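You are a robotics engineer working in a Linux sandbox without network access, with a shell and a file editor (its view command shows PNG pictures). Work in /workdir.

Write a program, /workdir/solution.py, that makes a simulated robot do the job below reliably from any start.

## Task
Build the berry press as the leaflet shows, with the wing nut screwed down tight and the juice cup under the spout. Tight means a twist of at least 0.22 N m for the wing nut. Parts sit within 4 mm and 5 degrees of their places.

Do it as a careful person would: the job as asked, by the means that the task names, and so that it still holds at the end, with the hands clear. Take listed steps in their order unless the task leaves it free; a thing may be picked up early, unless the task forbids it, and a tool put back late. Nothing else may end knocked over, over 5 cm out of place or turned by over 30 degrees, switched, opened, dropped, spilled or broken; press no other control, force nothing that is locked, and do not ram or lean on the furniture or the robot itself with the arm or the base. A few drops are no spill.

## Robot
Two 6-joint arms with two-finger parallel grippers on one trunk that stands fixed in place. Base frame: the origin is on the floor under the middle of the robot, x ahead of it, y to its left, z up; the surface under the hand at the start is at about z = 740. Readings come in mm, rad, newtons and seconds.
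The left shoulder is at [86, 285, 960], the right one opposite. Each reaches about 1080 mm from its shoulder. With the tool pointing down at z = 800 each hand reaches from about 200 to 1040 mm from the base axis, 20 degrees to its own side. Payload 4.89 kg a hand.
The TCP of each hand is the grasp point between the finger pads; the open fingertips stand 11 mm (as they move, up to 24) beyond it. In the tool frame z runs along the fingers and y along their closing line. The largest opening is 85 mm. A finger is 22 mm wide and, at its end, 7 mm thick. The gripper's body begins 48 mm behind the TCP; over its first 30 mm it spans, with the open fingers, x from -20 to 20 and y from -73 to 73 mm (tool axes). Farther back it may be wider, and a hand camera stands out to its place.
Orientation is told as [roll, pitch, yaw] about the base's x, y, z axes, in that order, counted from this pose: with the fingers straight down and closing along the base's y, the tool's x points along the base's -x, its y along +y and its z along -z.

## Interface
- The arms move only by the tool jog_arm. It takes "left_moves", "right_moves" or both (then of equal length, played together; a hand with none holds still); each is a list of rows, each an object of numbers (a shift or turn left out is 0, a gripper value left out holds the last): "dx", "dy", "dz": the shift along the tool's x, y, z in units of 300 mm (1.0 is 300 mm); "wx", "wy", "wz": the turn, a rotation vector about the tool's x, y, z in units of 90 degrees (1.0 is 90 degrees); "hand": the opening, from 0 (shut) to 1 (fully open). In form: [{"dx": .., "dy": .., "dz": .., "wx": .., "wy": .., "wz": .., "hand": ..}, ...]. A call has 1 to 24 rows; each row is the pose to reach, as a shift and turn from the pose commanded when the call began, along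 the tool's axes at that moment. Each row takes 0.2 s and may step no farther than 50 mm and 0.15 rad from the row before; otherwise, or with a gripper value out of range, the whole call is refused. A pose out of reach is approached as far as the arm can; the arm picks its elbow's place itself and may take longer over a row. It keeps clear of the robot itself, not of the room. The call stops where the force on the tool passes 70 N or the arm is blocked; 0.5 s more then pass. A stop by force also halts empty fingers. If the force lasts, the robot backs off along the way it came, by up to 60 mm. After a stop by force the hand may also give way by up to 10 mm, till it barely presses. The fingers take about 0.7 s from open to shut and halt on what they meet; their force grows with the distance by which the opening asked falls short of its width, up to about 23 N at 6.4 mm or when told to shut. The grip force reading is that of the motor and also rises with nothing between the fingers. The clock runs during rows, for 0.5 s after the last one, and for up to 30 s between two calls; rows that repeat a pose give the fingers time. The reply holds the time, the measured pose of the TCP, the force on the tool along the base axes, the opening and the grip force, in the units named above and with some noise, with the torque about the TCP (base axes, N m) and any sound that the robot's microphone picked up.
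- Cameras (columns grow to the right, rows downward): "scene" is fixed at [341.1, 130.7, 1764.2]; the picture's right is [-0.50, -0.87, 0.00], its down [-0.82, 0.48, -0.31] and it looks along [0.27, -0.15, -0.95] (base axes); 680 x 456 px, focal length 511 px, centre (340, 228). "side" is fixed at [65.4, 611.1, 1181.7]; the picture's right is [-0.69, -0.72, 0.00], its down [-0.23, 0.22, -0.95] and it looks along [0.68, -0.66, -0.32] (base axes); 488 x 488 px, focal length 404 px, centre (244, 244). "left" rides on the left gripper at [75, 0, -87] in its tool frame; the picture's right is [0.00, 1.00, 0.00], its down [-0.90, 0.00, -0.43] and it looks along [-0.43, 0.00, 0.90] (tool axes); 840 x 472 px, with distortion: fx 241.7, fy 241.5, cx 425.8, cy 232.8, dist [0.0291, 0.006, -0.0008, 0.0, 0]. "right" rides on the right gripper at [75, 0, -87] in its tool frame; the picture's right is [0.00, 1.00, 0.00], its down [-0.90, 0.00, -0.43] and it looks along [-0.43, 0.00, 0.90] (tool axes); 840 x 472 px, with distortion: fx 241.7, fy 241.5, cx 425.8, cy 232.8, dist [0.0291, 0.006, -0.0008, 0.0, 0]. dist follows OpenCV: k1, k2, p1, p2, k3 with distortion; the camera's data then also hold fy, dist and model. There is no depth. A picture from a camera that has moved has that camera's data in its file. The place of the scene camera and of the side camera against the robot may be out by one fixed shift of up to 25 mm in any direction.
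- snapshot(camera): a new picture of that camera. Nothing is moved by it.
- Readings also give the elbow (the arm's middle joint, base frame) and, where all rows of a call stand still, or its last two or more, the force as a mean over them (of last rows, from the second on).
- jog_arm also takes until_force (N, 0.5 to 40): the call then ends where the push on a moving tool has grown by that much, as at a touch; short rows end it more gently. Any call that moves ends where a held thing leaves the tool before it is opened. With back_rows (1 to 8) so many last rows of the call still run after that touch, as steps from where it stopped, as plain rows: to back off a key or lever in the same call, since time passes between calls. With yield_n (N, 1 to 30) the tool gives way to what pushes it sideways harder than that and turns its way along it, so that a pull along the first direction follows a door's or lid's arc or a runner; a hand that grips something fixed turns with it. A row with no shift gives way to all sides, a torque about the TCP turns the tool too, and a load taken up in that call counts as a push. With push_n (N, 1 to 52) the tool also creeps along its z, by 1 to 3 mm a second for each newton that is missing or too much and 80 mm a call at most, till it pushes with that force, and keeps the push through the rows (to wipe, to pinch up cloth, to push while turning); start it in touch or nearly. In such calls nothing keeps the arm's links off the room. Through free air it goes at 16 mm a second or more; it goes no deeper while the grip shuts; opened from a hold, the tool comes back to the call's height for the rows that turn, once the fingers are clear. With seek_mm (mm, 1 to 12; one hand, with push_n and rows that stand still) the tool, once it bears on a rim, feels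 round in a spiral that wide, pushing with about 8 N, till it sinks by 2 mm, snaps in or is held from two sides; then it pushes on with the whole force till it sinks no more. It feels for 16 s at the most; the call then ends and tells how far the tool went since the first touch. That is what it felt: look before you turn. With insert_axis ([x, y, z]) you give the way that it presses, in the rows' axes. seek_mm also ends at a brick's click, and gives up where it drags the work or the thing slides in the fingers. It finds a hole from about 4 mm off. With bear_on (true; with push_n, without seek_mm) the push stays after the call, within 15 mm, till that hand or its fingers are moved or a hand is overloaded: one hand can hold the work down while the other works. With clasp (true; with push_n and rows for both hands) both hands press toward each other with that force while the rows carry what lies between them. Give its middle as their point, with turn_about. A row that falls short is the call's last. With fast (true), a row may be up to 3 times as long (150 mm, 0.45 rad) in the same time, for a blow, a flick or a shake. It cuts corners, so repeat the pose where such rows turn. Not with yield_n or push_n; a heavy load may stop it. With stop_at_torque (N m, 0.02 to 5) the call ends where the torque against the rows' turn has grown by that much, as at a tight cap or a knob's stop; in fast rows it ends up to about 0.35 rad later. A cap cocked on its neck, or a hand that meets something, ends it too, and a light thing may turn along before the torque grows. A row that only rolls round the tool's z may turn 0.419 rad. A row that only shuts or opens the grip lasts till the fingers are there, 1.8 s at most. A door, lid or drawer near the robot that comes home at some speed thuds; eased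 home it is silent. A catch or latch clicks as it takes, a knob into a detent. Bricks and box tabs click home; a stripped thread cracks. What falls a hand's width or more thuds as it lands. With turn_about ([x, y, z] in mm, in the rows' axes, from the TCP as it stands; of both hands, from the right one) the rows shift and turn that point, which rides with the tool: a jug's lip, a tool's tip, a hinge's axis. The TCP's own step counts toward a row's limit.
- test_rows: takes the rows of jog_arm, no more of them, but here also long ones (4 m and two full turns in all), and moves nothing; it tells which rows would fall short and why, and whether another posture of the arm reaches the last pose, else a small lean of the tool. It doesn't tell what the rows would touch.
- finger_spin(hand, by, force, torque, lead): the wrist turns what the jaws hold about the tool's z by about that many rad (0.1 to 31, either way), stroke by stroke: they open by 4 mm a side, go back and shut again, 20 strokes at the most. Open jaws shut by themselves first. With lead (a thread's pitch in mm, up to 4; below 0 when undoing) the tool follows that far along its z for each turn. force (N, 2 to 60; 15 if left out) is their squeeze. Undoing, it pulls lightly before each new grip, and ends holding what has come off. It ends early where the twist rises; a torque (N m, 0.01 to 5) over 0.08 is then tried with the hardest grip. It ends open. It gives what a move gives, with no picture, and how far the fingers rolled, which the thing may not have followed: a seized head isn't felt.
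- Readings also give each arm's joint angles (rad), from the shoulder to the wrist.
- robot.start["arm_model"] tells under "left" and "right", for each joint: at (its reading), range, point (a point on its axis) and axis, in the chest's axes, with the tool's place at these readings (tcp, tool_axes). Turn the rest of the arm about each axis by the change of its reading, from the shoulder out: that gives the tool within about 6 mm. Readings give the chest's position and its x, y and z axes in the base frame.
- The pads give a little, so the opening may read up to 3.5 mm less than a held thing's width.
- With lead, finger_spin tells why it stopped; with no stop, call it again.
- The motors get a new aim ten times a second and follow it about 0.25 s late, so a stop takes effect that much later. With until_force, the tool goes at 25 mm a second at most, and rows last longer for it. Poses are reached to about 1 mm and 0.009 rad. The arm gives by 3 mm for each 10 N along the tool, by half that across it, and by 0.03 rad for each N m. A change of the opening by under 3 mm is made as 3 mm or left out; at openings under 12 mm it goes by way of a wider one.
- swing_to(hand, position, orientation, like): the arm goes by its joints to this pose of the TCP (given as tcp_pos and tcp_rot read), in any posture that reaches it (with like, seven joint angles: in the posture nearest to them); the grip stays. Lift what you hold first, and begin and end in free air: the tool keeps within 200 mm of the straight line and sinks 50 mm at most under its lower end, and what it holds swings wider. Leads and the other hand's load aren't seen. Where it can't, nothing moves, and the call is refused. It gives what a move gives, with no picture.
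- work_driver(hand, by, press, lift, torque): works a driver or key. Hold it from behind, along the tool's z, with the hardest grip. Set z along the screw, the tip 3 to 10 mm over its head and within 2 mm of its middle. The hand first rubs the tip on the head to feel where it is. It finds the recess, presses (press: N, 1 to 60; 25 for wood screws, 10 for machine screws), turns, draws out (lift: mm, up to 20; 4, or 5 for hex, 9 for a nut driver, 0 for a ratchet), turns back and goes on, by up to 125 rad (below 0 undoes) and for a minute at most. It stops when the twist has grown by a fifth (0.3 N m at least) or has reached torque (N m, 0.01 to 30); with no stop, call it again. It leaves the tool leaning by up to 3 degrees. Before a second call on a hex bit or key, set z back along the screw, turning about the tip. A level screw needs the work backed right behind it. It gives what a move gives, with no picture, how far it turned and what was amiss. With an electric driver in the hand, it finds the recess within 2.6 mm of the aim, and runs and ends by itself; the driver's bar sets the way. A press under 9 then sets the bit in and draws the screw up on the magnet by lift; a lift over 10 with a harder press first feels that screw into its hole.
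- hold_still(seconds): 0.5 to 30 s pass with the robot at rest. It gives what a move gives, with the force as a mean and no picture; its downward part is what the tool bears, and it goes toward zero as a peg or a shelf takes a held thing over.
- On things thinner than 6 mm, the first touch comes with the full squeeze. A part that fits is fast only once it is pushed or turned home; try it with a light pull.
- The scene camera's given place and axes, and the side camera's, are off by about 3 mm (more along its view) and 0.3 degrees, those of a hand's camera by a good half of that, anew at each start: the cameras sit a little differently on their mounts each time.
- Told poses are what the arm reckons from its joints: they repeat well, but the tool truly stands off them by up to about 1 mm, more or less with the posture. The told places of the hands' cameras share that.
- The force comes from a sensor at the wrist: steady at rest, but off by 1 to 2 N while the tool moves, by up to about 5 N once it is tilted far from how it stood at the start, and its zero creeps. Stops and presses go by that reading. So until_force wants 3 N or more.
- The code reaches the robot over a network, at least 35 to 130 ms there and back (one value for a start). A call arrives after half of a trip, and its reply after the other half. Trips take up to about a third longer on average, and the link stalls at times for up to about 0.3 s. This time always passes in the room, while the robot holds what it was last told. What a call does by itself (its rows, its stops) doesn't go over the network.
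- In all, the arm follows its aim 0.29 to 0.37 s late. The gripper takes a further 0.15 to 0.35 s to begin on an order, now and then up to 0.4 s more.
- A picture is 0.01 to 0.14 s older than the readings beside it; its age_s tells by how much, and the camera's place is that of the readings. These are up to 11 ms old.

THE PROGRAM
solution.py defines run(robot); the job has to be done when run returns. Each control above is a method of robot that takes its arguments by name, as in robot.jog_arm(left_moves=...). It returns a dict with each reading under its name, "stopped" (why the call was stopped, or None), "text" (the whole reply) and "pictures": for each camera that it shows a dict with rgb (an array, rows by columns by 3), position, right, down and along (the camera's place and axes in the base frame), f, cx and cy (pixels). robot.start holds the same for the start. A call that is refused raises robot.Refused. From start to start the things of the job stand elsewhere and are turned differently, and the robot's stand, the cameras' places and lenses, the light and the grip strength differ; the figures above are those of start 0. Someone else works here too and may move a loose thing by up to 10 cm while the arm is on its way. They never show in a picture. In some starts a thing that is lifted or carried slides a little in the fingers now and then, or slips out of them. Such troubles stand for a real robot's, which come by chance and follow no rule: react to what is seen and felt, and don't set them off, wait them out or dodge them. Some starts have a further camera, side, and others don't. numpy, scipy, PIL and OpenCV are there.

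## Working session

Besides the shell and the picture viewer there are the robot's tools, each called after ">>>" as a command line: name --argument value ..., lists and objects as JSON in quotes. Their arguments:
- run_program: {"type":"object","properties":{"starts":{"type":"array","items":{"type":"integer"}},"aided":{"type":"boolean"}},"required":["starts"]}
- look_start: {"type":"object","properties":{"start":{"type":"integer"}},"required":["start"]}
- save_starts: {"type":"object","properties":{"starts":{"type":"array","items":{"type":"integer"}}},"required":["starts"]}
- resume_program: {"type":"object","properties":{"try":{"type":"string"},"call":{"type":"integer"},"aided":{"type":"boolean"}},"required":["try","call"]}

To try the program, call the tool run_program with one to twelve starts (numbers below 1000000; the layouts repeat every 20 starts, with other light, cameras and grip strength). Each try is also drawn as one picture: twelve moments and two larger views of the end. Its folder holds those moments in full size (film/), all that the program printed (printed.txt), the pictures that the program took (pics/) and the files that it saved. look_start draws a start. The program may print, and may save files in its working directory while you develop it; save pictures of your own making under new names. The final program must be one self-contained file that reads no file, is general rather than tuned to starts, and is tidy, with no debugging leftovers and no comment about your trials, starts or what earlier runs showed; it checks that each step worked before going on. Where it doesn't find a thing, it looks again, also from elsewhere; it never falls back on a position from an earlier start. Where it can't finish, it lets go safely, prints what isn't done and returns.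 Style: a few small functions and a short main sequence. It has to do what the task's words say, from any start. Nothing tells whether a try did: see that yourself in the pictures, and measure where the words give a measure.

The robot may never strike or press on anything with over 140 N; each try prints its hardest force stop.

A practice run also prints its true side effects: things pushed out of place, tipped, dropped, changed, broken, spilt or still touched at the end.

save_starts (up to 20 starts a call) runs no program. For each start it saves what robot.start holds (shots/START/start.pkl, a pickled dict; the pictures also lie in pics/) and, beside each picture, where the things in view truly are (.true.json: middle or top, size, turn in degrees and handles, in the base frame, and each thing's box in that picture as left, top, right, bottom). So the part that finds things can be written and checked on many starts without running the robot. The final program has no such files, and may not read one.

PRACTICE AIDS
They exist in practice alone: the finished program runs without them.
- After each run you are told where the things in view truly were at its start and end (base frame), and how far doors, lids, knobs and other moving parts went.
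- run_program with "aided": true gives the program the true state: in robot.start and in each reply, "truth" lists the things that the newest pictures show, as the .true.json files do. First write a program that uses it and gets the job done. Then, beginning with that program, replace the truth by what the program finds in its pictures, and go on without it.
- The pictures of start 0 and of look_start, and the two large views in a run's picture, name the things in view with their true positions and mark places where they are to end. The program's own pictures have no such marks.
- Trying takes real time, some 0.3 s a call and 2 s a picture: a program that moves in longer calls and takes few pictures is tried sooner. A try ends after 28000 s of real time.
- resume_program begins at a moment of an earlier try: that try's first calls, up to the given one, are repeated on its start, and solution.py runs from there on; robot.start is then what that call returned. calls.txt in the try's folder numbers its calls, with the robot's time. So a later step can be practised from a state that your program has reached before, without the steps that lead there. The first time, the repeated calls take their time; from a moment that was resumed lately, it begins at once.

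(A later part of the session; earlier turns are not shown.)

View /workdir/v/leaf.png

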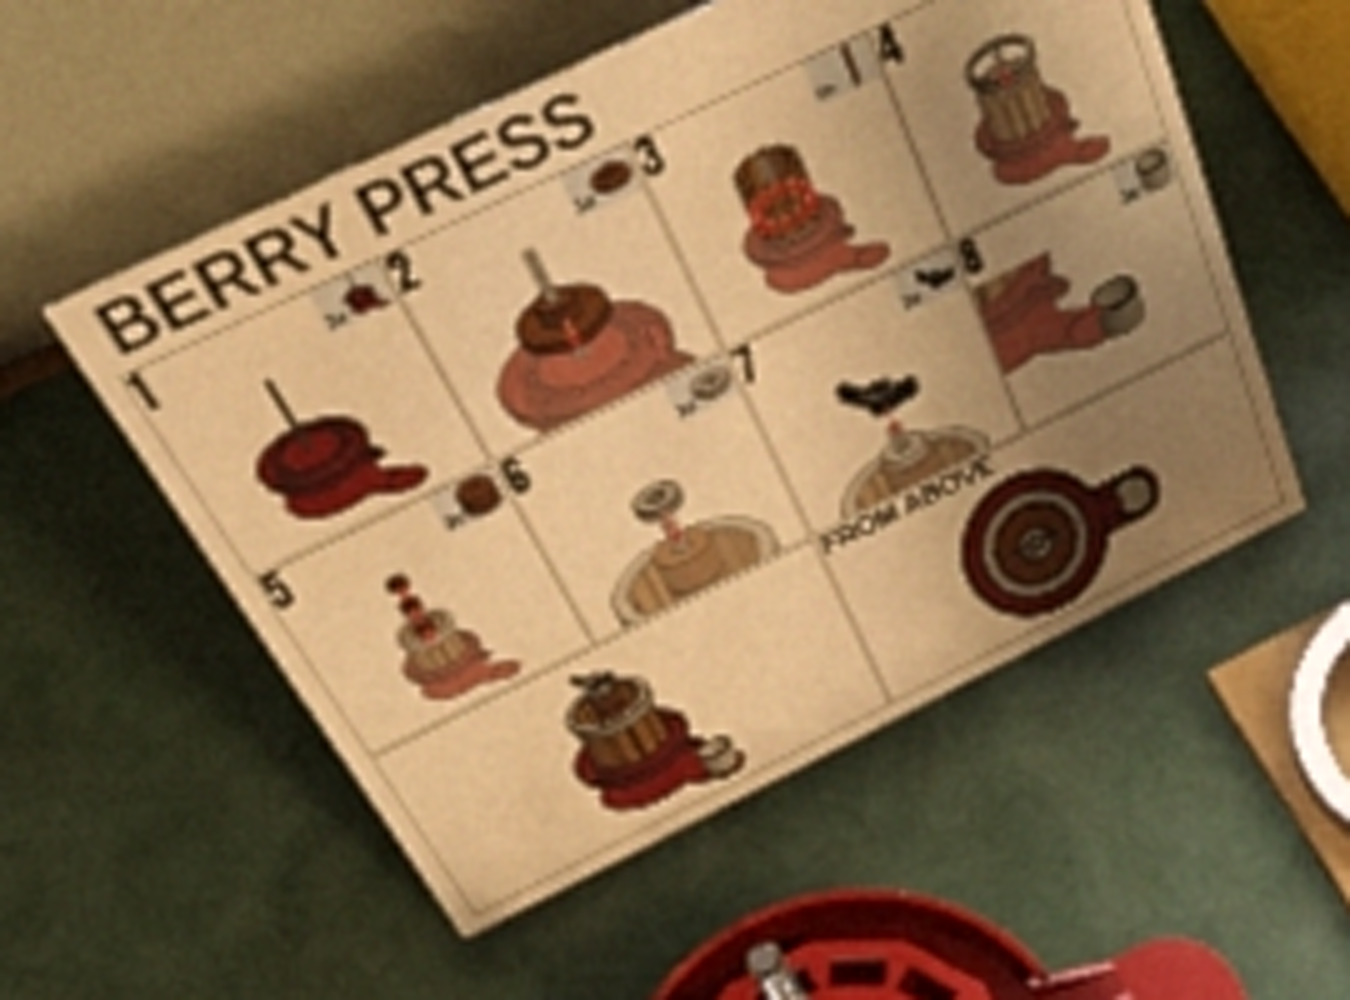

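View /workdir/v/scene0.png

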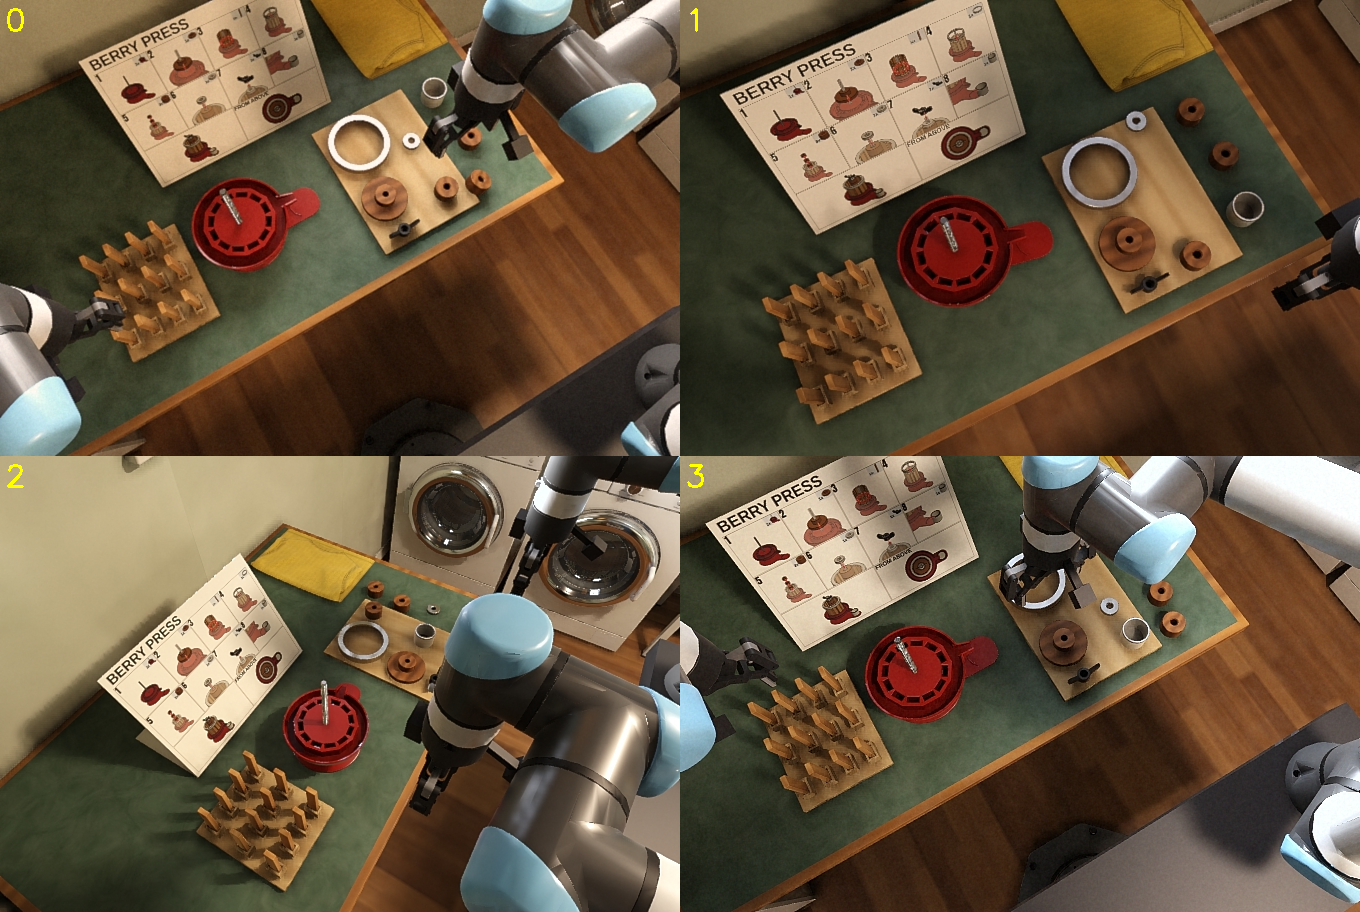

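View /workdir/v/scene4.png

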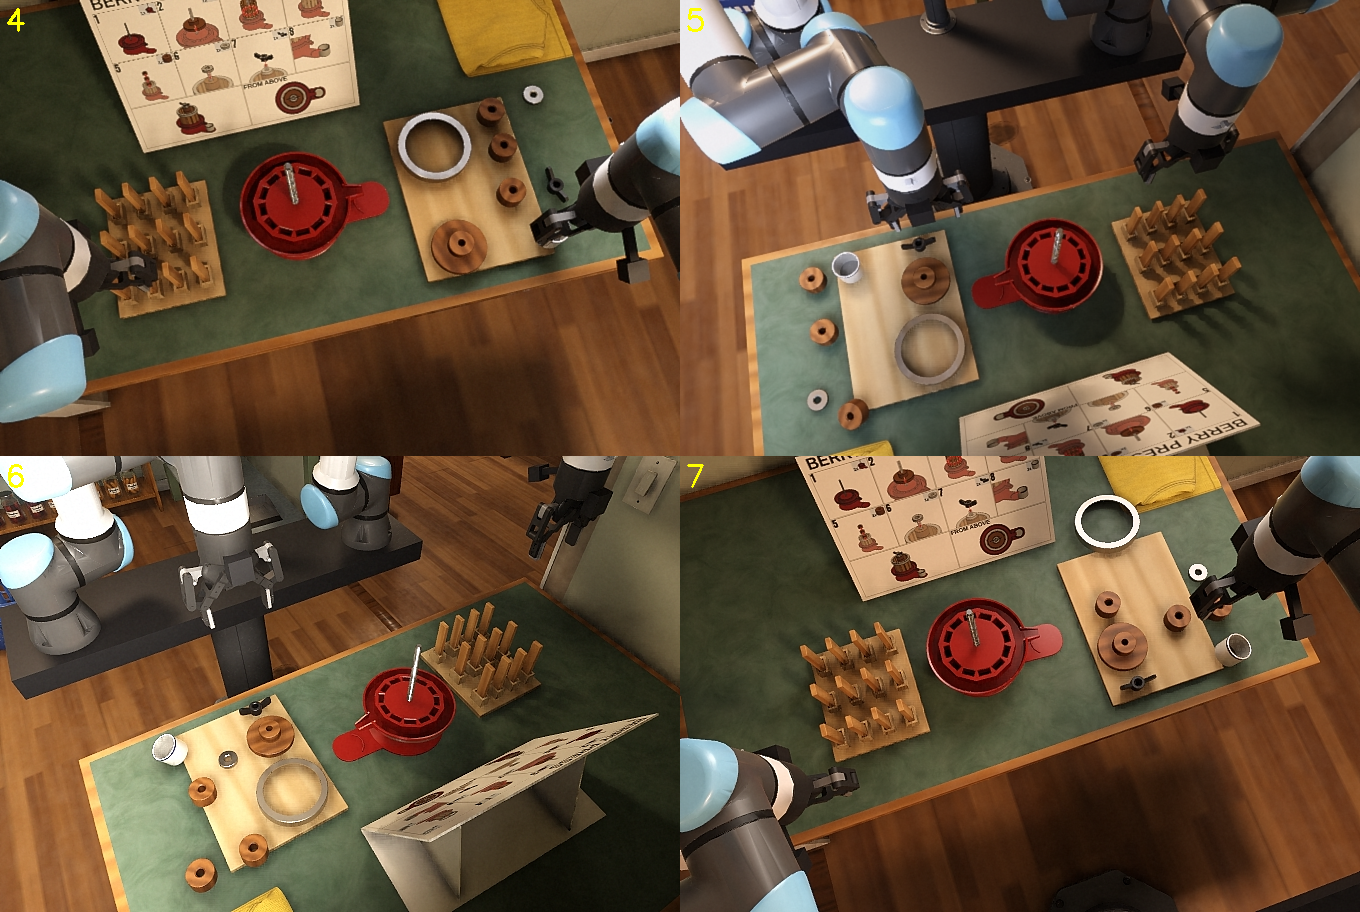

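View /workdir/v/scene8.png

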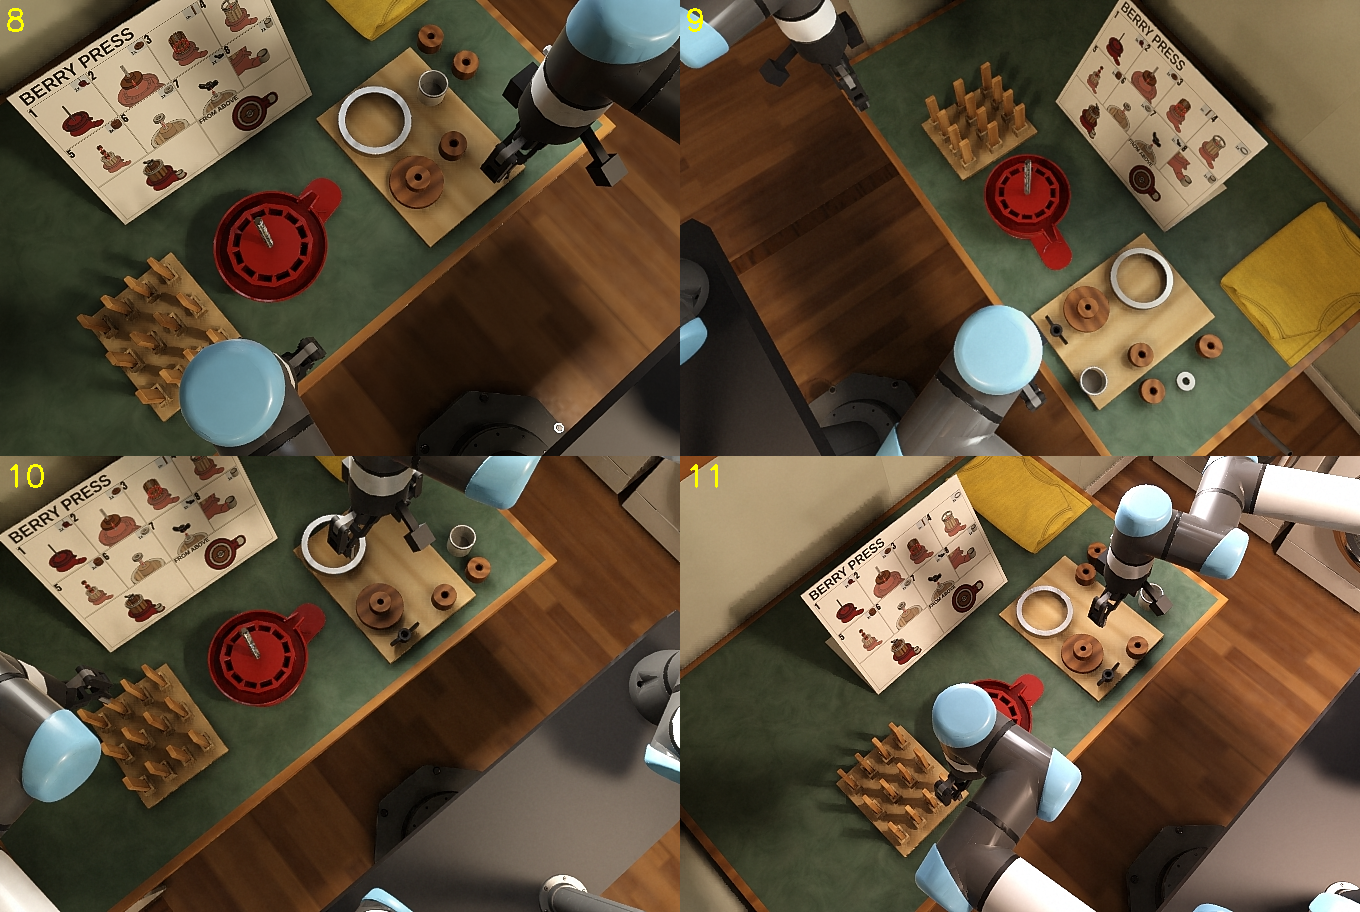

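View /workdir/v/scene12.png

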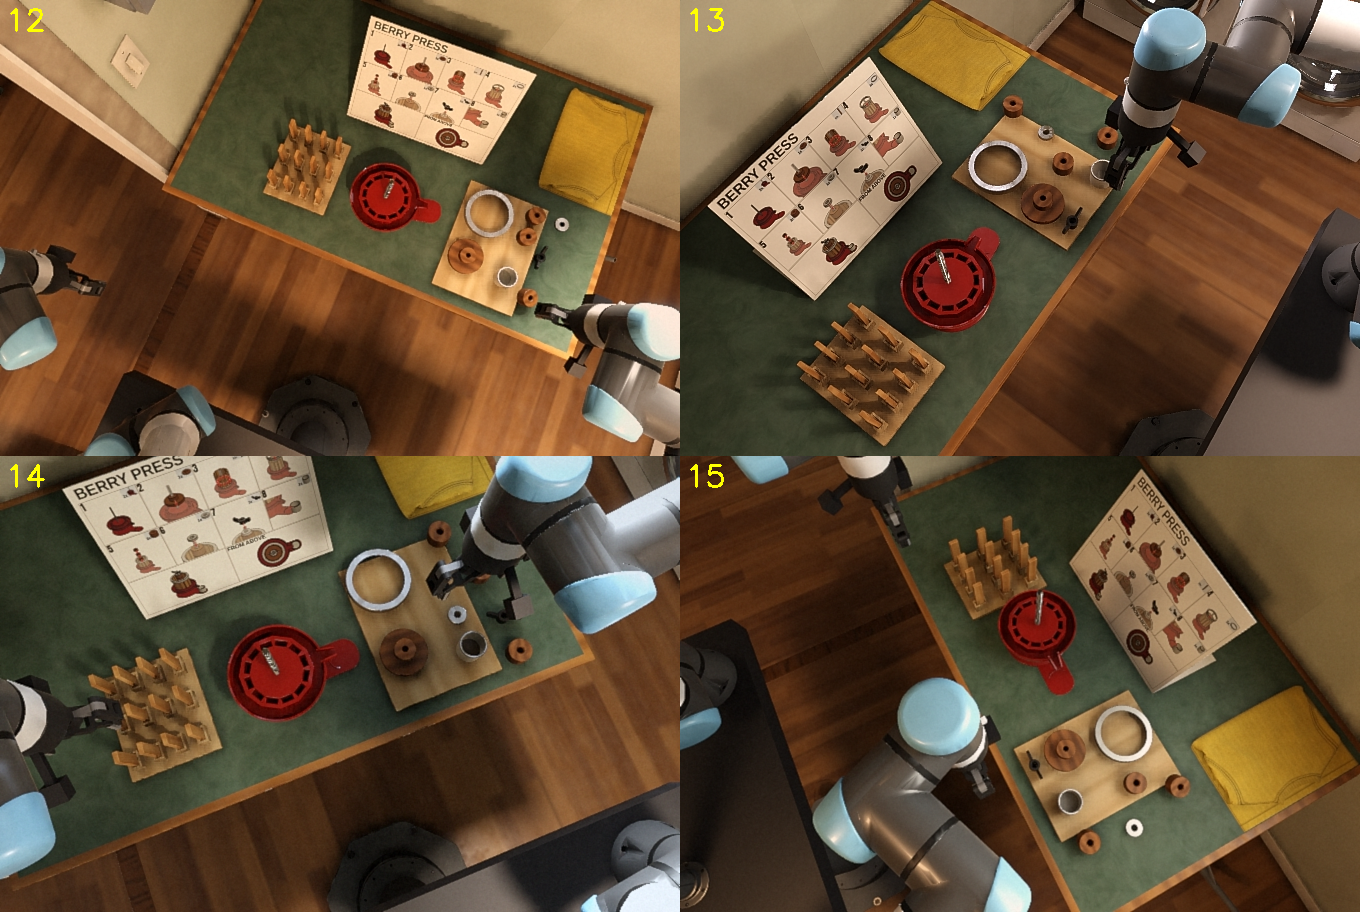

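View /workdir/v/scene16.png

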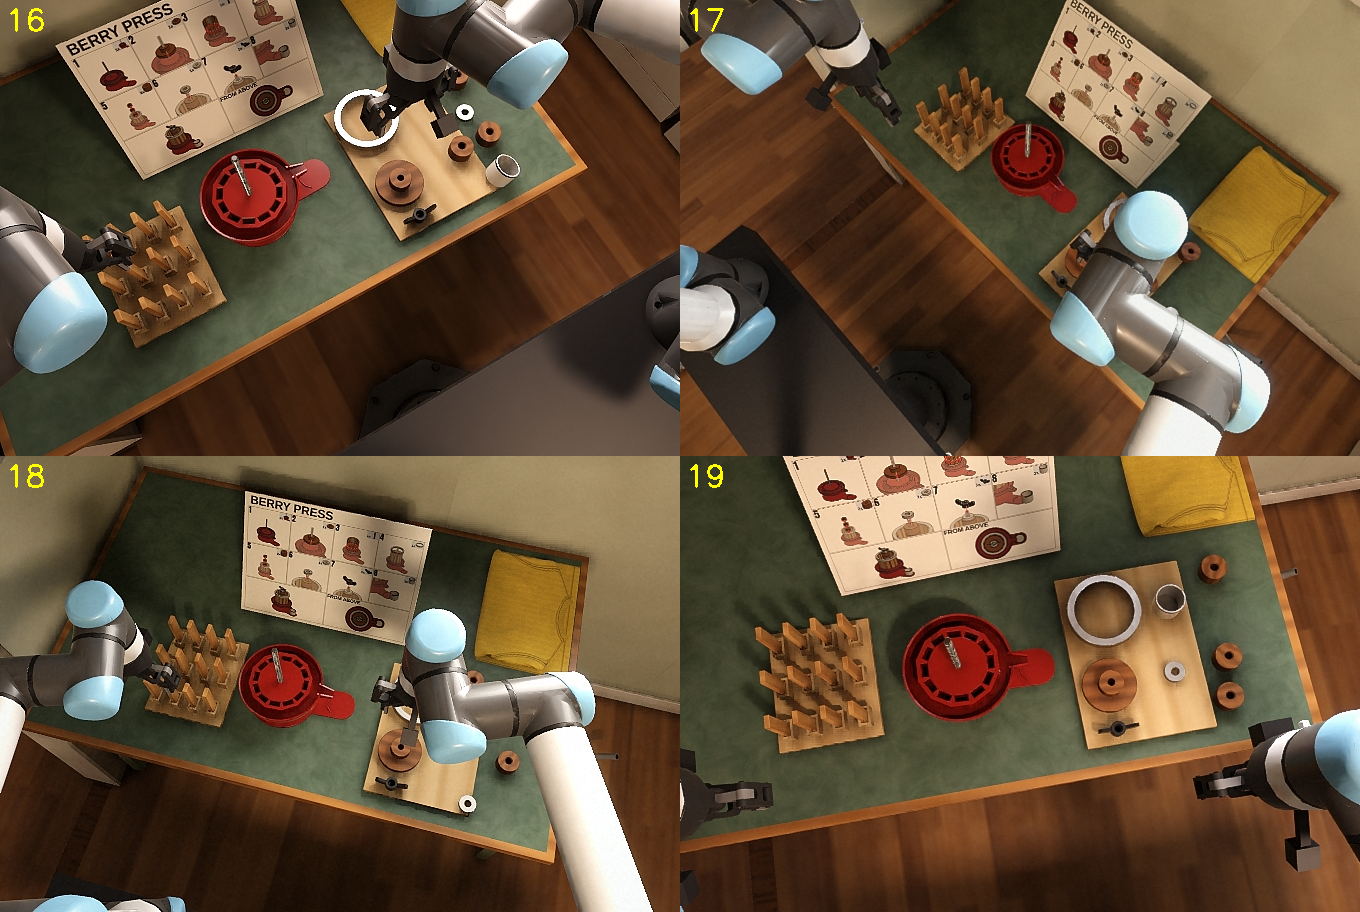

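```bash
cd /workdir; python3 -c "
import json,glob
for i in range(20):
    seen={}
    for f in glob.glob(f'shots/{i}/pics/*.true.json'):
        for t in json.load(open(f))['things']:
            seen[(t['name'],tuple(t['centre']))]=t
    print('--',i)
    st=[t for t in seen.values() if t['name']=='stave']
    import numpy as np
    c=np.array([t['centre'] for t in st]); print('  staves',len(st),c.min(0),c.max(0),st[0]['size'],sorted(set(t['yaw'] for t in st)))
    for k,t in seen.items():
        if t['name']!='stave': print('  ',t['name'],t['centre'],t['size'],t['yaw'],t['foot_top_z'], {a:b for a,b in t.items() if a not in('name','centre','size','yaw','foot_top_z','box','tilt')} or '')
"
```

```text
-- 0
  staves 12 [637. 272. 807.] [787. 408. 807.] [10.0, 22.0, 110.0] [-90.0]
   press base [729.0, 88.0, 858.0] [265.0, 190.0, 236.0] -89.0 [740.0, 976.0] 
   hoop [784.0, -180.0, 761.0] [135.0, 135.0, 19.0] -90.0 [752.0, 771.0] 
   pressing board [647.0, -162.0, 769.0] [98.0, 98.0, 34.0] -90.0 [752.0, 786.0] 
   spacer block [599.0, -284.0, 766.0] [48.0, 46.0, 28.0] -165.0 [752.0, 780.0] 
-- 1
  staves 12 [737. 423. 807.] [887. 558. 807.] [10.0, 22.0, 110.0] [-90.0]
   press base [845.0, 226.0, 858.0] [265.0, 190.0, 236.0] -100.0 [740.0, 976.0] 
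   hoop [884.0, -30.0, 761.0] [135.0, 135.0, 19.0] -90.0 [752.0, 771.0] 
   pressing board [747.0, -12.0, 769.0] [98.0, 98.0, 34.0] -90.0 [752.0, 786.0] 
   spacer block [920.0, -242.0, 754.0] [48.0, 46.0, 28.0] 144.0 [740.0, 768.0] 
-- 2
  staves 12 [701. 273. 807.] [852. 408. 807.] [10.0, 22.0, 110.0] [-90.0]
   press base [775.0, 77.0, 858.0] [265.0, 190.0, 236.0] -80.0 [740.0, 976.0] 
   hoop [834.0, -180.0, 761.0] [135.0, 135.0, 19.0] -90.0 [752.0, 771.0] 
   pressing board [697.0, -162.0, 769.0] [98.0, 98.0, 34.0] -90.0 [752.0, 786.0] 
   spacer block [810.0, -369.0, 754.0] [48.0, 46.0, 28.0] 110.0 [740.0, 768.0] 
-- 3
  staves 12 [537. 272. 807.] [687. 408. 807.] [10.0, 22.0, 110.0] [-90.0]
   press base [620.0, 89.0, 858.0] [265.0, 190.0, 236.0] -90.0 [740.0, 976.0] 
   hoop [697.0, -180.0, 761.0] [135.0, 135.0, 19.0] -74.0 [752.0, 771.0] 
   pressing board [547.0, -162.0, 769.0] [98.0, 98.0, 34.0] -90.0 [752.0, 786.0] 
   spacer block [742.0, -326.0, 766.0] [48.0, 46.0, 28.0] -70.0 [752.0, 780.0] 
-- 4
  staves 12 [687. 272. 807.] [837. 408. 807.] [10.0, 22.0, 110.0] [-90.0]
   press base [766.0, 57.0, 858.0] [265.0, 190.0, 236.0] -89.0 [740.0, 976.0] 
   hoop [834.0, -180.0, 761.0] [135.0, 135.0, 19.0] -90.0 [752.0, 771.0] 
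   pressing board [639.0, -171.0, 769.0] [98.0, 98.0, 34.0] 21.0 [752.0, 786.0] 
   spacer block [877.0, -302.0, 766.0] [48.0, 46.0, 28.0] -90.0 [752.0, 780.0] 
-- 5
  staves 12 [549. 273. 807.] [703. 413. 807.] [10.0, 22.0, 110.0] [-88.0]
   press base [597.0, 54.0, 858.0] [265.0, 190.0, 236.0] -89.0 [740.0, 976.0] 
   hoop [684.0, -180.0, 761.0] [135.0, 135.0, 19.0] -90.0 [752.0, 771.0] 
   pressing board [547.0, -162.0, 769.0] [98.0, 98.0, 34.0] -90.0 [752.0, 786.0] 
   spacer block [597.0, -375.0, 754.0] [48.0, 46.0, 28.0] -109.0 [740.0, 768.0] 
-- 6
  staves 12 [537. 323. 807.] [687. 458. 807.] [10.0, 22.0, 110.0] [-90.0]
   press base [649.0, 111.0, 858.0] [265.0, 190.0, 236.0] -94.0 [740.0, 976.0] 
   hoop [685.0, -138.0, 761.0] [135.0, 135.0, 19.0] -90.0 [752.0, 771.0] 
   pressing board [548.0, -120.0, 769.0] [98.0, 98.0, 34.0] -90.0 [752.0, 786.0] 
   spacer block [756.0, -247.0, 766.0] [48.0, 46.0, 28.0] -100.0 [752.0, 780.0] 
-- 7
  staves 12 [697. 271. 807.] [848. 406. 807.] [10.0, 22.0, 110.0] [-90.0]
   press base [771.0, 73.0, 858.0] [265.0, 190.0, 236.0] -94.0 [740.0, 976.0] 
   hoop [963.0, -234.0, 757.0] [135.0, 135.0, 19.0] -177.0 [739.0, 775.0] 
   pressing board [697.0, -162.0, 769.0] [98.0, 98.0, 34.0] -90.0 [752.0, 786.0] 
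   spacer block [715.0, -285.0, 766.0] [48.0, 46.0, 28.0] 37.0 [752.0, 780.0] 
-- 8
  staves 12 [639. 274. 807.] [793. 413. 807.] [10.0, 22.0, 110.0] [-88.0]
   press base [717.0, 79.0, 858.0] [265.0, 190.0, 236.0] -77.0 [740.0, 976.0] 
   hoop [784.0, -180.0, 761.0] [135.0, 135.0, 19.0] -90.0 [752.0, 771.0] 
   pressing board [647.0, -162.0, 769.0] [98.0, 98.0, 34.0] -90.0 [752.0, 786.0] 
   spacer block [764.0, -390.0, 754.0] [48.0, 46.0, 28.0] -17.0 [740.0, 768.0] 
-- 9
  staves 12 [737. 323. 807.] [887. 458. 807.] [10.0, 22.0, 110.0] [-90.0]
   press base [784.0, 122.0, 858.0] [265.0, 190.0, 236.0] -97.0 [740.0, 976.0] 
   hoop [884.0, -130.0, 761.0] [135.0, 135.0, 19.0] -90.0 [752.0, 771.0] 
   pressing board [747.0, -112.0, 769.0] [98.0, 98.0, 34.0] -90.0 [752.0, 786.0] 
   spacer block [907.0, -324.0, 754.0] [48.0, 46.0, 28.0] 152.0 [740.0, 768.0] 
-- 10
  staves 12 [543. 324. 807.] [697. 464. 807.] [10.0, 22.0, 110.0] [-92.0]
   press base [606.0, 114.0, 858.0] [265.0, 190.0, 236.0] -81.0 [740.0, 976.0] 
   hoop [711.0, -123.0, 761.0] [135.0, 135.0, 19.0] -173.0 [752.0, 771.0] 
   pressing board [547.0, -112.0, 769.0] [98.0, 98.0, 34.0] -90.0 [752.0, 786.0] 
   spacer block [754.0, -248.0, 766.0] [48.0, 46.0, 28.0] 141.0 [752.0, 780.0] 
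-- 11
  staves 12 [637. 373. 807.] [787. 508. 807.] [10.0, 22.0, 110.0] [-90.0]
   press base [674.0, 182.0, 858.0] [265.0, 190.0, 236.0] -86.0 [740.0, 976.0] 
   hoop [784.0, -80.0, 761.0] [135.0, 135.0, 19.0] -90.0 [752.0, 771.0] 
   pressing board [647.0, -62.0, 769.0] [98.0, 98.0, 34.0] -90.0 [752.0, 786.0] 
   spacer block [564.0, -159.0, 766.0] [48.0, 46.0, 28.0] -87.0 [752.0, 780.0] 
-- 12
  staves 12 [782. 274. 807.] [935. 413. 807.] [10.0, 22.0, 110.0] [-89.0]
   press base [860.0, 70.0, 858.0] [265.0, 190.0, 236.0] -77.0 [740.0, 976.0] 
   hoop [934.0, -180.0, 761.0] [135.0, 135.0, 19.0] -90.0 [752.0, 771.0] 
   pressing board [797.0, -162.0, 769.0] [98.0, 98.0, 34.0] -90.0 [752.0, 786.0] 
   spacer block [977.0, -302.0, 766.0] [48.0, 46.0, 28.0] -90.0 [752.0, 780.0] 
-- 13
  staves 12 [687. 223. 807.] [837. 358. 807.] [10.0, 22.0, 110.0] [-90.0]
   press base [741.0, 32.0, 858.0] [265.0, 190.0, 236.0] -82.0 [740.0, 976.0] 
   hoop [834.0, -230.0, 761.0] [135.0, 135.0, 19.0] -90.0 [752.0, 771.0] 
   pressing board [697.0, -212.0, 769.0] [98.0, 98.0, 34.0] -90.0 [752.0, 786.0] 
   spacer block [903.0, -386.0, 766.0] [48.0, 46.0, 28.0] 57.0 [752.0, 780.0] 
-- 14
  staves 12 [587. 272. 807.] [737. 408. 807.] [10.0, 22.0, 110.0] [-90.0]
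   press base [639.0, 53.0, 858.0] [265.0, 190.0, 236.0] -89.0 [740.0, 976.0] 
   hoop [758.0, -172.0, 761.0] [135.0, 135.0, 19.0] 85.0 [752.0, 771.0] 
   pressing board [597.0, -162.0, 769.0] [98.0, 98.0, 34.0] -90.0 [752.0, 786.0] 
   spacer block [806.0, -330.0, 766.0] [48.0, 46.0, 28.0] -179.0 [752.0, 780.0] 
-- 15
  staves 12 [737. 323. 807.] [887. 458. 807.] [10.0, 22.0, 110.0] [-90.0]
   press base [827.0, 145.0, 858.0] [265.0, 190.0, 236.0] -92.0 [740.0, 976.0] 
   hoop [889.0, -141.0, 761.0] [135.0, 135.0, 19.0] -90.0 [752.0, 771.0] 
   pressing board [747.0, -112.0, 769.0] [98.0, 98.0, 34.0] -90.0 [752.0, 786.0] 
   spacer block [695.0, -312.0, 760.0] [48.0, 46.0, 28.0] 131.0 [737.0, 782.0] 
-- 16
  staves 12 [537. 323. 807.] [687. 458. 807.] [10.0, 22.0, 110.0] [-90.0]
   press base [648.0, 128.0, 858.0] [265.0, 190.0, 236.0] -87.0 [740.0, 976.0] 
   hoop [703.0, -124.0, 761.0] [135.0, 135.0, 19.0] 12.0 [752.0, 771.0] 
   pressing board [547.0, -112.0, 769.0] [98.0, 98.0, 34.0] -90.0 [752.0, 786.0] 
   spacer block [701.0, -349.0, 754.0] [48.0, 46.0, 28.0] -48.0 [740.0, 768.0] 
-- 17
  staves 12 [687. 323. 807.] [837. 458. 807.] [10.0, 22.0, 110.0] [-90.0]
   press base [793.0, 135.0, 858.0] [265.0, 190.0, 236.0] -89.0 [740.0, 976.0] 
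   hoop [862.0, -130.0, 761.0] [135.0, 135.0, 19.0] 87.0 [752.0, 771.0] 
   pressing board [706.0, -114.0, 769.0] [98.0, 98.0, 34.0] -91.0 [752.0, 786.0] 
   spacer block [907.0, -287.0, 766.0] [48.0, 46.0, 28.0] 147.0 [752.0, 780.0] 
-- 18
  staves 12 [587. 373. 807.] [737. 508. 807.] [10.0, 22.0, 110.0] [-90.0]
   press base [671.0, 194.0, 858.0] [265.0, 190.0, 236.0] -87.0 [740.0, 976.0] 
   hoop [734.0, -80.0, 761.0] [135.0, 135.0, 19.0] -90.0 [752.0, 771.0] 
   pressing board [597.0, -62.0, 769.0] [98.0, 98.0, 34.0] -90.0 [752.0, 786.0] 
   spacer block [800.0, -191.0, 766.0] [48.0, 46.0, 28.0] -156.0 [752.0, 780.0] 
-- 19
  staves 12 [766. 373. 807.] [916. 509. 807.] [10.0, 22.0, 110.0] [-90.0]
   press base [812.0, 158.0, 858.0] [265.0, 190.0, 236.0] -92.0 [740.0, 976.0] 
   hoop [884.0, -80.0, 761.0] [135.0, 135.0, 19.0] -90.0 [752.0, 771.0] 
   pressing board [747.0, -62.0, 769.0] [98.0, 98.0, 34.0] -90.0 [752.0, 786.0] 
   spacer block [761.0, -283.0, 754.0] [48.0, 46.0, 28.0] -96.0 [740.0, 768.0] 
```

```bash
cd /workdir; cat > lib0.py <<'EOF'
import numpy as np, cv2, pickle
from scipy.spatial.transform import Rotation as Rot
DOWN=np.diag([-1.,1.,-1.])
def rotm(rpy): return Rot.from_euler('xyz',rpy).as_matrix()@DOWN
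class Arm:
    def __init__(s,robot,name,st): s.robot=robot; s.name=name; s.st=st
    @property
    def pos(s): return np.array(s.st['r'][s.name+'_tcp_pos'],float)
    @property
    def R(s): return rotm(s.st['r'][s.name+'_tcp_rot'])
    def jog(s,rows,**k):
        r=s.robot.jog_arm(**{s.name+'_moves':rows},**k); s.st['r']=r; return r
    def move(s,p=None,R=None,hand=None,step=45,astep=0.14,**k):
        while True:
            p0,R0=s.pos,s.R
            p=p0 if p is None else np.array(p,float); R=R0 if R is None else R
            d=R0.T@(p-p0); w=Rot.from_matrix(R0.T@R).as_rotvec()
            n=int(max(1,np.ceil(np.linalg.norm(d)/step),np.ceil(np.linalg.norm(w)/astep)))
            rows=[]
            for i in range(1,min(n,24)+1):
                a=d*i/n/300; b=w*i/n/(np.pi/2)
                row=dict(dx=a[0],dy=a[1],dz=a[2],wx=b[0],wy=b[1],wz=b[2])
                row={k_:float(v) for k_,v in row.items()}
                if hand is not None: row['hand']=hand
                rows.append(row)
            r=s.jog(rows,**k)
            if n<=24 or r['stopped']: return r
def snap(robot,cam,name,log):
    r=robot.snapshot(camera=cam); p=r['pictures'][cam]
    log[name]=dict(p); log[name]['read']={k:v for k,v in r.items() if k not in('pictures',)}
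    return p
EOF
cat > body.py <<'EOF'
def run(robot):
    st={'r':robot.start}; L=Arm(robot,'left',st); Rr=Arm(robot,'right',st); log={}
    r=L.move([640,200,1100],rotm([0,0,0])); print(r['text']); print(list(r), list(r['pictures']))
    # leaflet
    r=L.move([800,180,1060],rotm([0,-0.6,0])); print(r['text'])
    snap(robot,'left','leaf1',log)
    r=L.move([890,200,1010],rotm([0,-0.6,0])); snap(robot,'left','leaf2',log)
    r=L.move([890,60,1010],rotm([0,-0.6,0])); snap(robot,'left','leaf3',log)
    r=L.move([700,120,1060],rotm([0,0,0])); snap(robot,'left','base1',log)
    r=L.move([790,125,1020],rotm([0,0.44,0])); snap(robot,'left','base2',log)
    r=L.move([620,125,1020],rotm([0,0,0])); snap(robot,'left','base3',log)
    r=L.move([620,125,880],rotm([0,-0.3,0])); snap(robot,'left','base4',log)
    r=L.move([620,125,1020],rotm([0,0,0]))
    r=L.move([700,340,1020],rotm([0,0,0])); snap(robot,'left','rack1',log)
    r=L.move([700,340,920],rotm([0,0,0])); snap(robot,'left','rack2',log)
    r=L.move([640,400,1050],rotm([0,0,0]))
    r=Rr.move([660,-260,950],rotm([0,0,0])); snap(robot,'right','tray1',log)
    r=Rr.move([570,-170,830],rotm([0,0,0])); snap(robot,'right','tray2',log)
    r=Rr.move([750,-180,830],rotm([0,0,0])); snap(robot,'right','tray3',log)
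    r=Rr.move([750,-340,850],rotm([0,0,0])); snap(robot,'right','tray4',log)
    r=Rr.move([600,-320,830],rotm([0,0,0])); snap(robot,'right','tray5',log)
    r=Rr.move([700,-120,850],rotm([0,0,np.pi/2])); snap(robot,'right','spout1',log)
    r=Rr.move([620,-40,850],rotm([0,0,0])); 
    r=Rr.move([620,-40,800],rotm([0,-0.6,0])); snap(robot,'right','spout2',log)
    print(r['text'])
    pickle.dump(log,open('log.pkl','wb'))
EOF
cat lib0.py body.py > solution.py
```

```text
(no output)
```

>>> run_program --starts '[0]' --aided true

```text
start 0: the program ran to its end; ended at 38 s after 36 calls; force stops 0; side effects: none; picture: runs/002_start0/film.png
truly, at the start (base frame, mm): press base middle [729.0, 88.0, 858.0], turned -89.0 degrees; stave middle [637.0, 408.0, 807.0], turned -90.0 degrees; stave middle [637.0, 362.0, 807.0], turned -90.0 degrees; stave middle [637.0, 317.0, 807.0], turned -90.0 degrees; stave middle [637.0, 272.0, 807.0], turned -90.0 degrees; stave middle [712.0, 408.0, 807.0], turned -90.0 degrees; stave middle [712.0, 362.0, 807.0], turned -90.0 degrees; stave middle [712.0, 317.0, 807.0], turned -90.0 degrees; stave middle [712.0, 272.0, 807.0], turned -90.0 degrees; stave middle [787.0, 408.0, 807.0], turned -90.0 degrees; stave middle [787.0, 362.0, 807.0], turned -90.0 degrees; stave middle [787.0, 317.0, 807.0], turned -90.0 degrees; stave middle [787.0, 272.0, 807.0], turned -90.0 degrees; hoop middle [784.0, -180.0, 761.0], turned -90.0 degrees; pressing board middle [647.0, -162.0, 769.0], turned -90.0 degrees; spacer block middle [599.0, -284.0, 766.0], turned -165.0 degrees
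truly, at the end (base frame, mm): press base middle [729.0, 88.0, 858.0], turned -89.0 degrees; stave middle [637.0, 408.0, 807.0], turned -90.0 degrees; stave middle [637.0, 362.0, 807.0], turned -90.0 degrees; stave middle [637.0, 317.0, 807.0], turned -90.0 degrees; stave middle [637.0, 272.0, 807.0], turned -90.0 degrees; stave middle [712.0, 408.0, 807.0], turned -90.0 degrees; stave middle [712.0, 362.0, 807.0], turned -90.0 degrees; stave middle [712.0, 317.0, 807.0], turned -90.0 degrees; stave middle [712.0, 272.0, 807.0], turned -90.0 degrees; stave middle [787.0, 408.0, 807.0], turned -90.0 degrees; stave middle [787.0, 362.0, 807.0], turned -90.0 degrees; stave middle [787.0, 317.0, 807.0], turned -90.0 degrees; stave middle [787.0, 272.0, 807.0], turned -90.0 degrees; hoop middle [784.0, -180.0, 761.0], turned -90.0 degrees; pressing board middle [647.0, -162.0, 769.0], turned -90.0 degrees; spacer block middle [599.0, -284.0, 766.0], turned -165.0 degrees
76, 0.0, 1.365, 1.639, 1.573, 0.147]
left_elbow: [172.9, 395.9, 1368.9]
right_tcp_pos: [578.7, -228.2, 1081.4]
right_tcp_rot: [0.001, 0.0, 0.0]
right_wrist_force: [0.3, 0.1, 0.0]
right_ft_torque: [-0.01, 0.04, 0.0]
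right_grip_width: 85.2
right_finger_force: 0.0
right_joint angles: [0.108, 0.115, 0.0, 1.606, 1.721, 1.569, 0.108]
right_elbow: [108.1, -408.0, 1382.0]
left joints allow a turn about the tool's z of: [3.142, -2.793]
chest position: [0.1, -0.0, 960.2]
chest axes: [[1.0, -0.0001, 0.0], [0.0001, 1.0, 0.0001], [0.0, -0.0001, 1.0]]
['stopped', 'text', 'time', 'left_tcp_pos', 'left_tcp_rot', 'left_wrist_force', 'left_ft_torque', 'left_grip_width', 'left_finger_force', 'left_joint angles', 'left_elbow', 'right_tcp_pos', 'right_tcp_rot', 'right_wrist_force', 'right_ft_torque', 'right_grip_width', 'right_finger_force', 'right_joint angles', 'right_elbow', "left joints allow a turn about the tool's z of", 'chest position', 'chest axes', 'truth', 'pictures'] []
time: 3.5
left_tcp_pos: [799.2, 179.9, 1060.8]
left_tcp_rot: [-0.004, -0.593, 0.0]
left_wrist_force: [1.3, 0.2, 0.9]
left_ft_torque: [-0.03, 0.24, 0.01]
left_grip_width: 85.2
left_finger_force: 0.1
left_joint angles: [0.169, 0.45, 0.0, 1.477, 2.515, 1.663, 0.141]
left_elbow: [241.0, 381.9, 1343.0]
right_tcp_pos: [578.7, -228.2, 1081.4]
right_tcp_rot: [0.001, 0.0, 0.0]
right_wrist_force: [0.3, -0.1, 0.1]
right_ft_torque: [0.01, 0.04, -0.01]
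right_grip_width: 85.2
right_finger_force: 0.0
right_joint angles: [0.108, 0.115, 0.0, 1.606, 1.721, 1.569, 0.108]
right_elbow: [108.1, -408.0, 1382.0]
left joints allow a turn about the tool's z of: [3.142, -2.793]
chest position: [0.1, 0.1, 960.2]
chest axes: [[1.0, 0.0, 0.0], [0.0, 1.0, 0.0], [0.0, 0.0, 1.0]]
time: 38.1
left_tcp_pos: [640.1, 399.9, 1049.7]
left_tcp_rot: [-0.001, 0.002, -0.002]
left_wrist_force: [0.2, 0.0, 0.2]
left_ft_torque: [-0.01, 0.02, 0.0]
left_grip_width: 85.2
left_finger_force: 0.1
left_joint angles: [-0.199, 0.195, 0.0, 1.595, 1.789, 1.569, -0.201]
left_elbow: [141.9, 429.0, 1377.0]
right_tcp_pos: [620.1, -39.8, 800.5]
right_tcp_rot: [0.002, -0.6, 0.002]
right_wrist_force: [-2.0, 0.6, 1.3]
right_ft_torque: [-0.08, -0.15, -0.01]
right_grip_width: 85.2
right_finger_force: 0.0
right_joint angles: [0.492, 0.689, 0.0, 1.927, 3.163, 1.84, 0.415]
right_elbow: [295.0, -286.0, 1288.2]
right joints allow a turn about the tool's z of: [2.618, -3.316]
chest position: [0.1, 0.1, 960.2]
chest axes: [[1.0, 0.0, 0.0], [0.0, 1.0, 0.0], [0.0, 0.0, 1.0]]
```

```bash
cd /workdir; ls -R runs/002_start0 | head -70; cat runs/002_start0/calls.txt | head -20; python3 -c "
import pickle,cv2,glob
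f=glob.glob('runs/002_start0/**/log.pkl',recursive=True)+glob.glob('log.pkl'); print(f)
log=pickle.load(open(f[0],'rb'))
for k,p in log.items():
    cv2.imwrite(f'v/{k}.png',cv2.resize(p['rgb'][...,::-1],None,fx=2,fy=2,interpolation=cv2.INTER_CUBIC))
print(log['tray2']['read']['truth'])
"
```

```text
runs/002_start0:
calls.txt
film
film.png
log.pkl
pics
printed.txt
solution.py

runs/002_start0/film:
00_0s.png
01_5s.png
02_5s.png
03_11s.png
04_16s.png
05_21s.png
06_21s.png
07_26s.png
08_33s.png
09_38s.png
10_38s.png
11_38s.png

runs/002_start0/pics:
000_left.json
000_left.png
000_right.json
000_right.png
000_scene.json
000_scene.png
000_side.json
000_side.png
003_left.json
003_left.png
005_left.json
005_left.png
008_left.json
008_left.png
010_left.json
010_left.png
013_left.json
013_left.png
015_left.json
015_left.png
017_left.json
017_left.png
021_left.json
021_left.png
023_left.json
023_left.png
027_right.json
027_right.png
029_right.json
029_right.png
032_right.json
032_right.png
034_right.json
034_right.png
036_right.json
036_right.png
039_right.json
039_right.png
043_right.json
043_right.png
1 1.8 s jog_arm
2 3.5 s jog_arm
3 3.6 s snapshot
4 5.0 s jog_arm
5 5.0 s snapshot
6 6.7 s jog_arm
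7 6.8 s snapshot
8 8.6 s jog_arm
9 8.7 s snapshot
10 10.7 s jog_arm
11 10.8 s snapshot
12 12.9 s jog_arm
13 12.9 s snapshot
14 14.5 s jog_arm
15 14.6 s snapshot
16 16.2 s jog_arm
17 18.1 s jog_arm
18 18.2 s snapshot
19 19.6 s jog_arm
20 19.6 s snapshot
['runs/002_start0/log.pkl']
[{'name': 'press base', 'centre': [729.0, 88.0, 858.0], 'size': [265.0, 190.0, 236.0], 'yaw': -89.0, 'tilt': 0, 'foot_top_z': [740.0, 976.0]}, {'name': 'stave', 'centre': [637.0, 408.0, 807.0], 'size': [10.0, 22.0, 110.0], 'yaw': -90.0, 'tilt': 0, 'foot_top_z': [752.0, 862.0]}, {'name': 'stave', 'centre': [637.0, 362.0, 807.0], 'size': [10.0, 22.0, 110.0], 'yaw': -90.0, 'tilt': 0, 'foot_top_z': [752.0, 862.0]}, {'name': 'stave', 'centre': [637.0, 317.0, 807.0], 'size': [10.0, 22.0, 110.0], 'yaw': -90.0, 'tilt': 0, 'foot_top_z': [752.0, 862.0]}, {'name': 'stave', 'centre': [637.0, 272.0, 807.0], 'size': [10.0, 22.0, 110.0], 'yaw': -90.0, 'tilt': 0, 'foot_top_z': [752.0, 862.0]}, {'name': 'stave', 'centre': [712.0, 408.0, 807.0], 'size': [10.0, 22.0, 110.0], 'yaw': -90.0, 'tilt': 0, 'foot_top_z': [752.0, 862.0]}, {'name': 'stave', 'centre': [712.0, 362.0, 807.0], 'size': [10.0, 22.0, 110.0], 'yaw': -90.0, 'tilt': 0, 'foot_top_z': [752.0, 862.0]}, {'name': 'stave', 'centre': [712.0, 317.0, 807.0], 'size': [10.0, 22.0, 110.0], 'yaw': -90.0, 'tilt': 0, 'foot_top_z': [752.0, 862.0]}, {'name': 'stave', 'centre': [712.0, 272.0, 807.0], 'size': [10.0, 22.0, 110.0], 'yaw': -90.0, 'tilt': 0, 'foot_top_z': [752.0, 862.0]}, {'name': 'stave', 'centre': [787.0, 408.0, 807.0], 'size': [10.0, 22.0, 110.0], 'yaw': -90.0, 'tilt': 0, 'foot_top_z': [752.0, 862.0]}, {'name': 'stave', 'centre': [787.0, 362.0, 807.0], 'size': [10.0, 22.0, 110.0], 'yaw': -90.0, 'tilt': 0, 'foot_top_z': [752.0, 862.0]}, {'name': 'stave',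 'centre': [787.0, 317.0, 807.0], 'size': [10.0, 22.0, 110.0], 'yaw': -90.0, 'tilt': 0, 'foot_top_z': [752.0, 862.0]}, {'name': 'stave', 'centre': [787.0, 272.0, 807.0], 'size': [10.0, 22.0, 110.0], 'yaw': -90.0, 'tilt': 0, 'foot_top_z': [752.0, 862.0]}, {'name': 'hoop', 'centre': [784.0, -180.0, 761.0], 'size': [135.0, 135.0, 19.0], 'yaw': -90.0, 'tilt': 0, 'foot_top_z': [752.0, 771.0]}, {'name': 'pressing board', 'centre': [647.0, -162.0, 769.0], 'size': [98.0, 98.0, 34.0], 'yaw': -90.0, 'tilt': 0, 'foot_top_z': [752.0, 786.0]}, {'name': 'spacer block', 'centre': [599.0, -284.0, 766.0], 'size': [48.0, 46.0, 28.0], 'yaw': -165.0, 'tilt': 0, 'foot_top_z': [752.0, 780.0]}]
```

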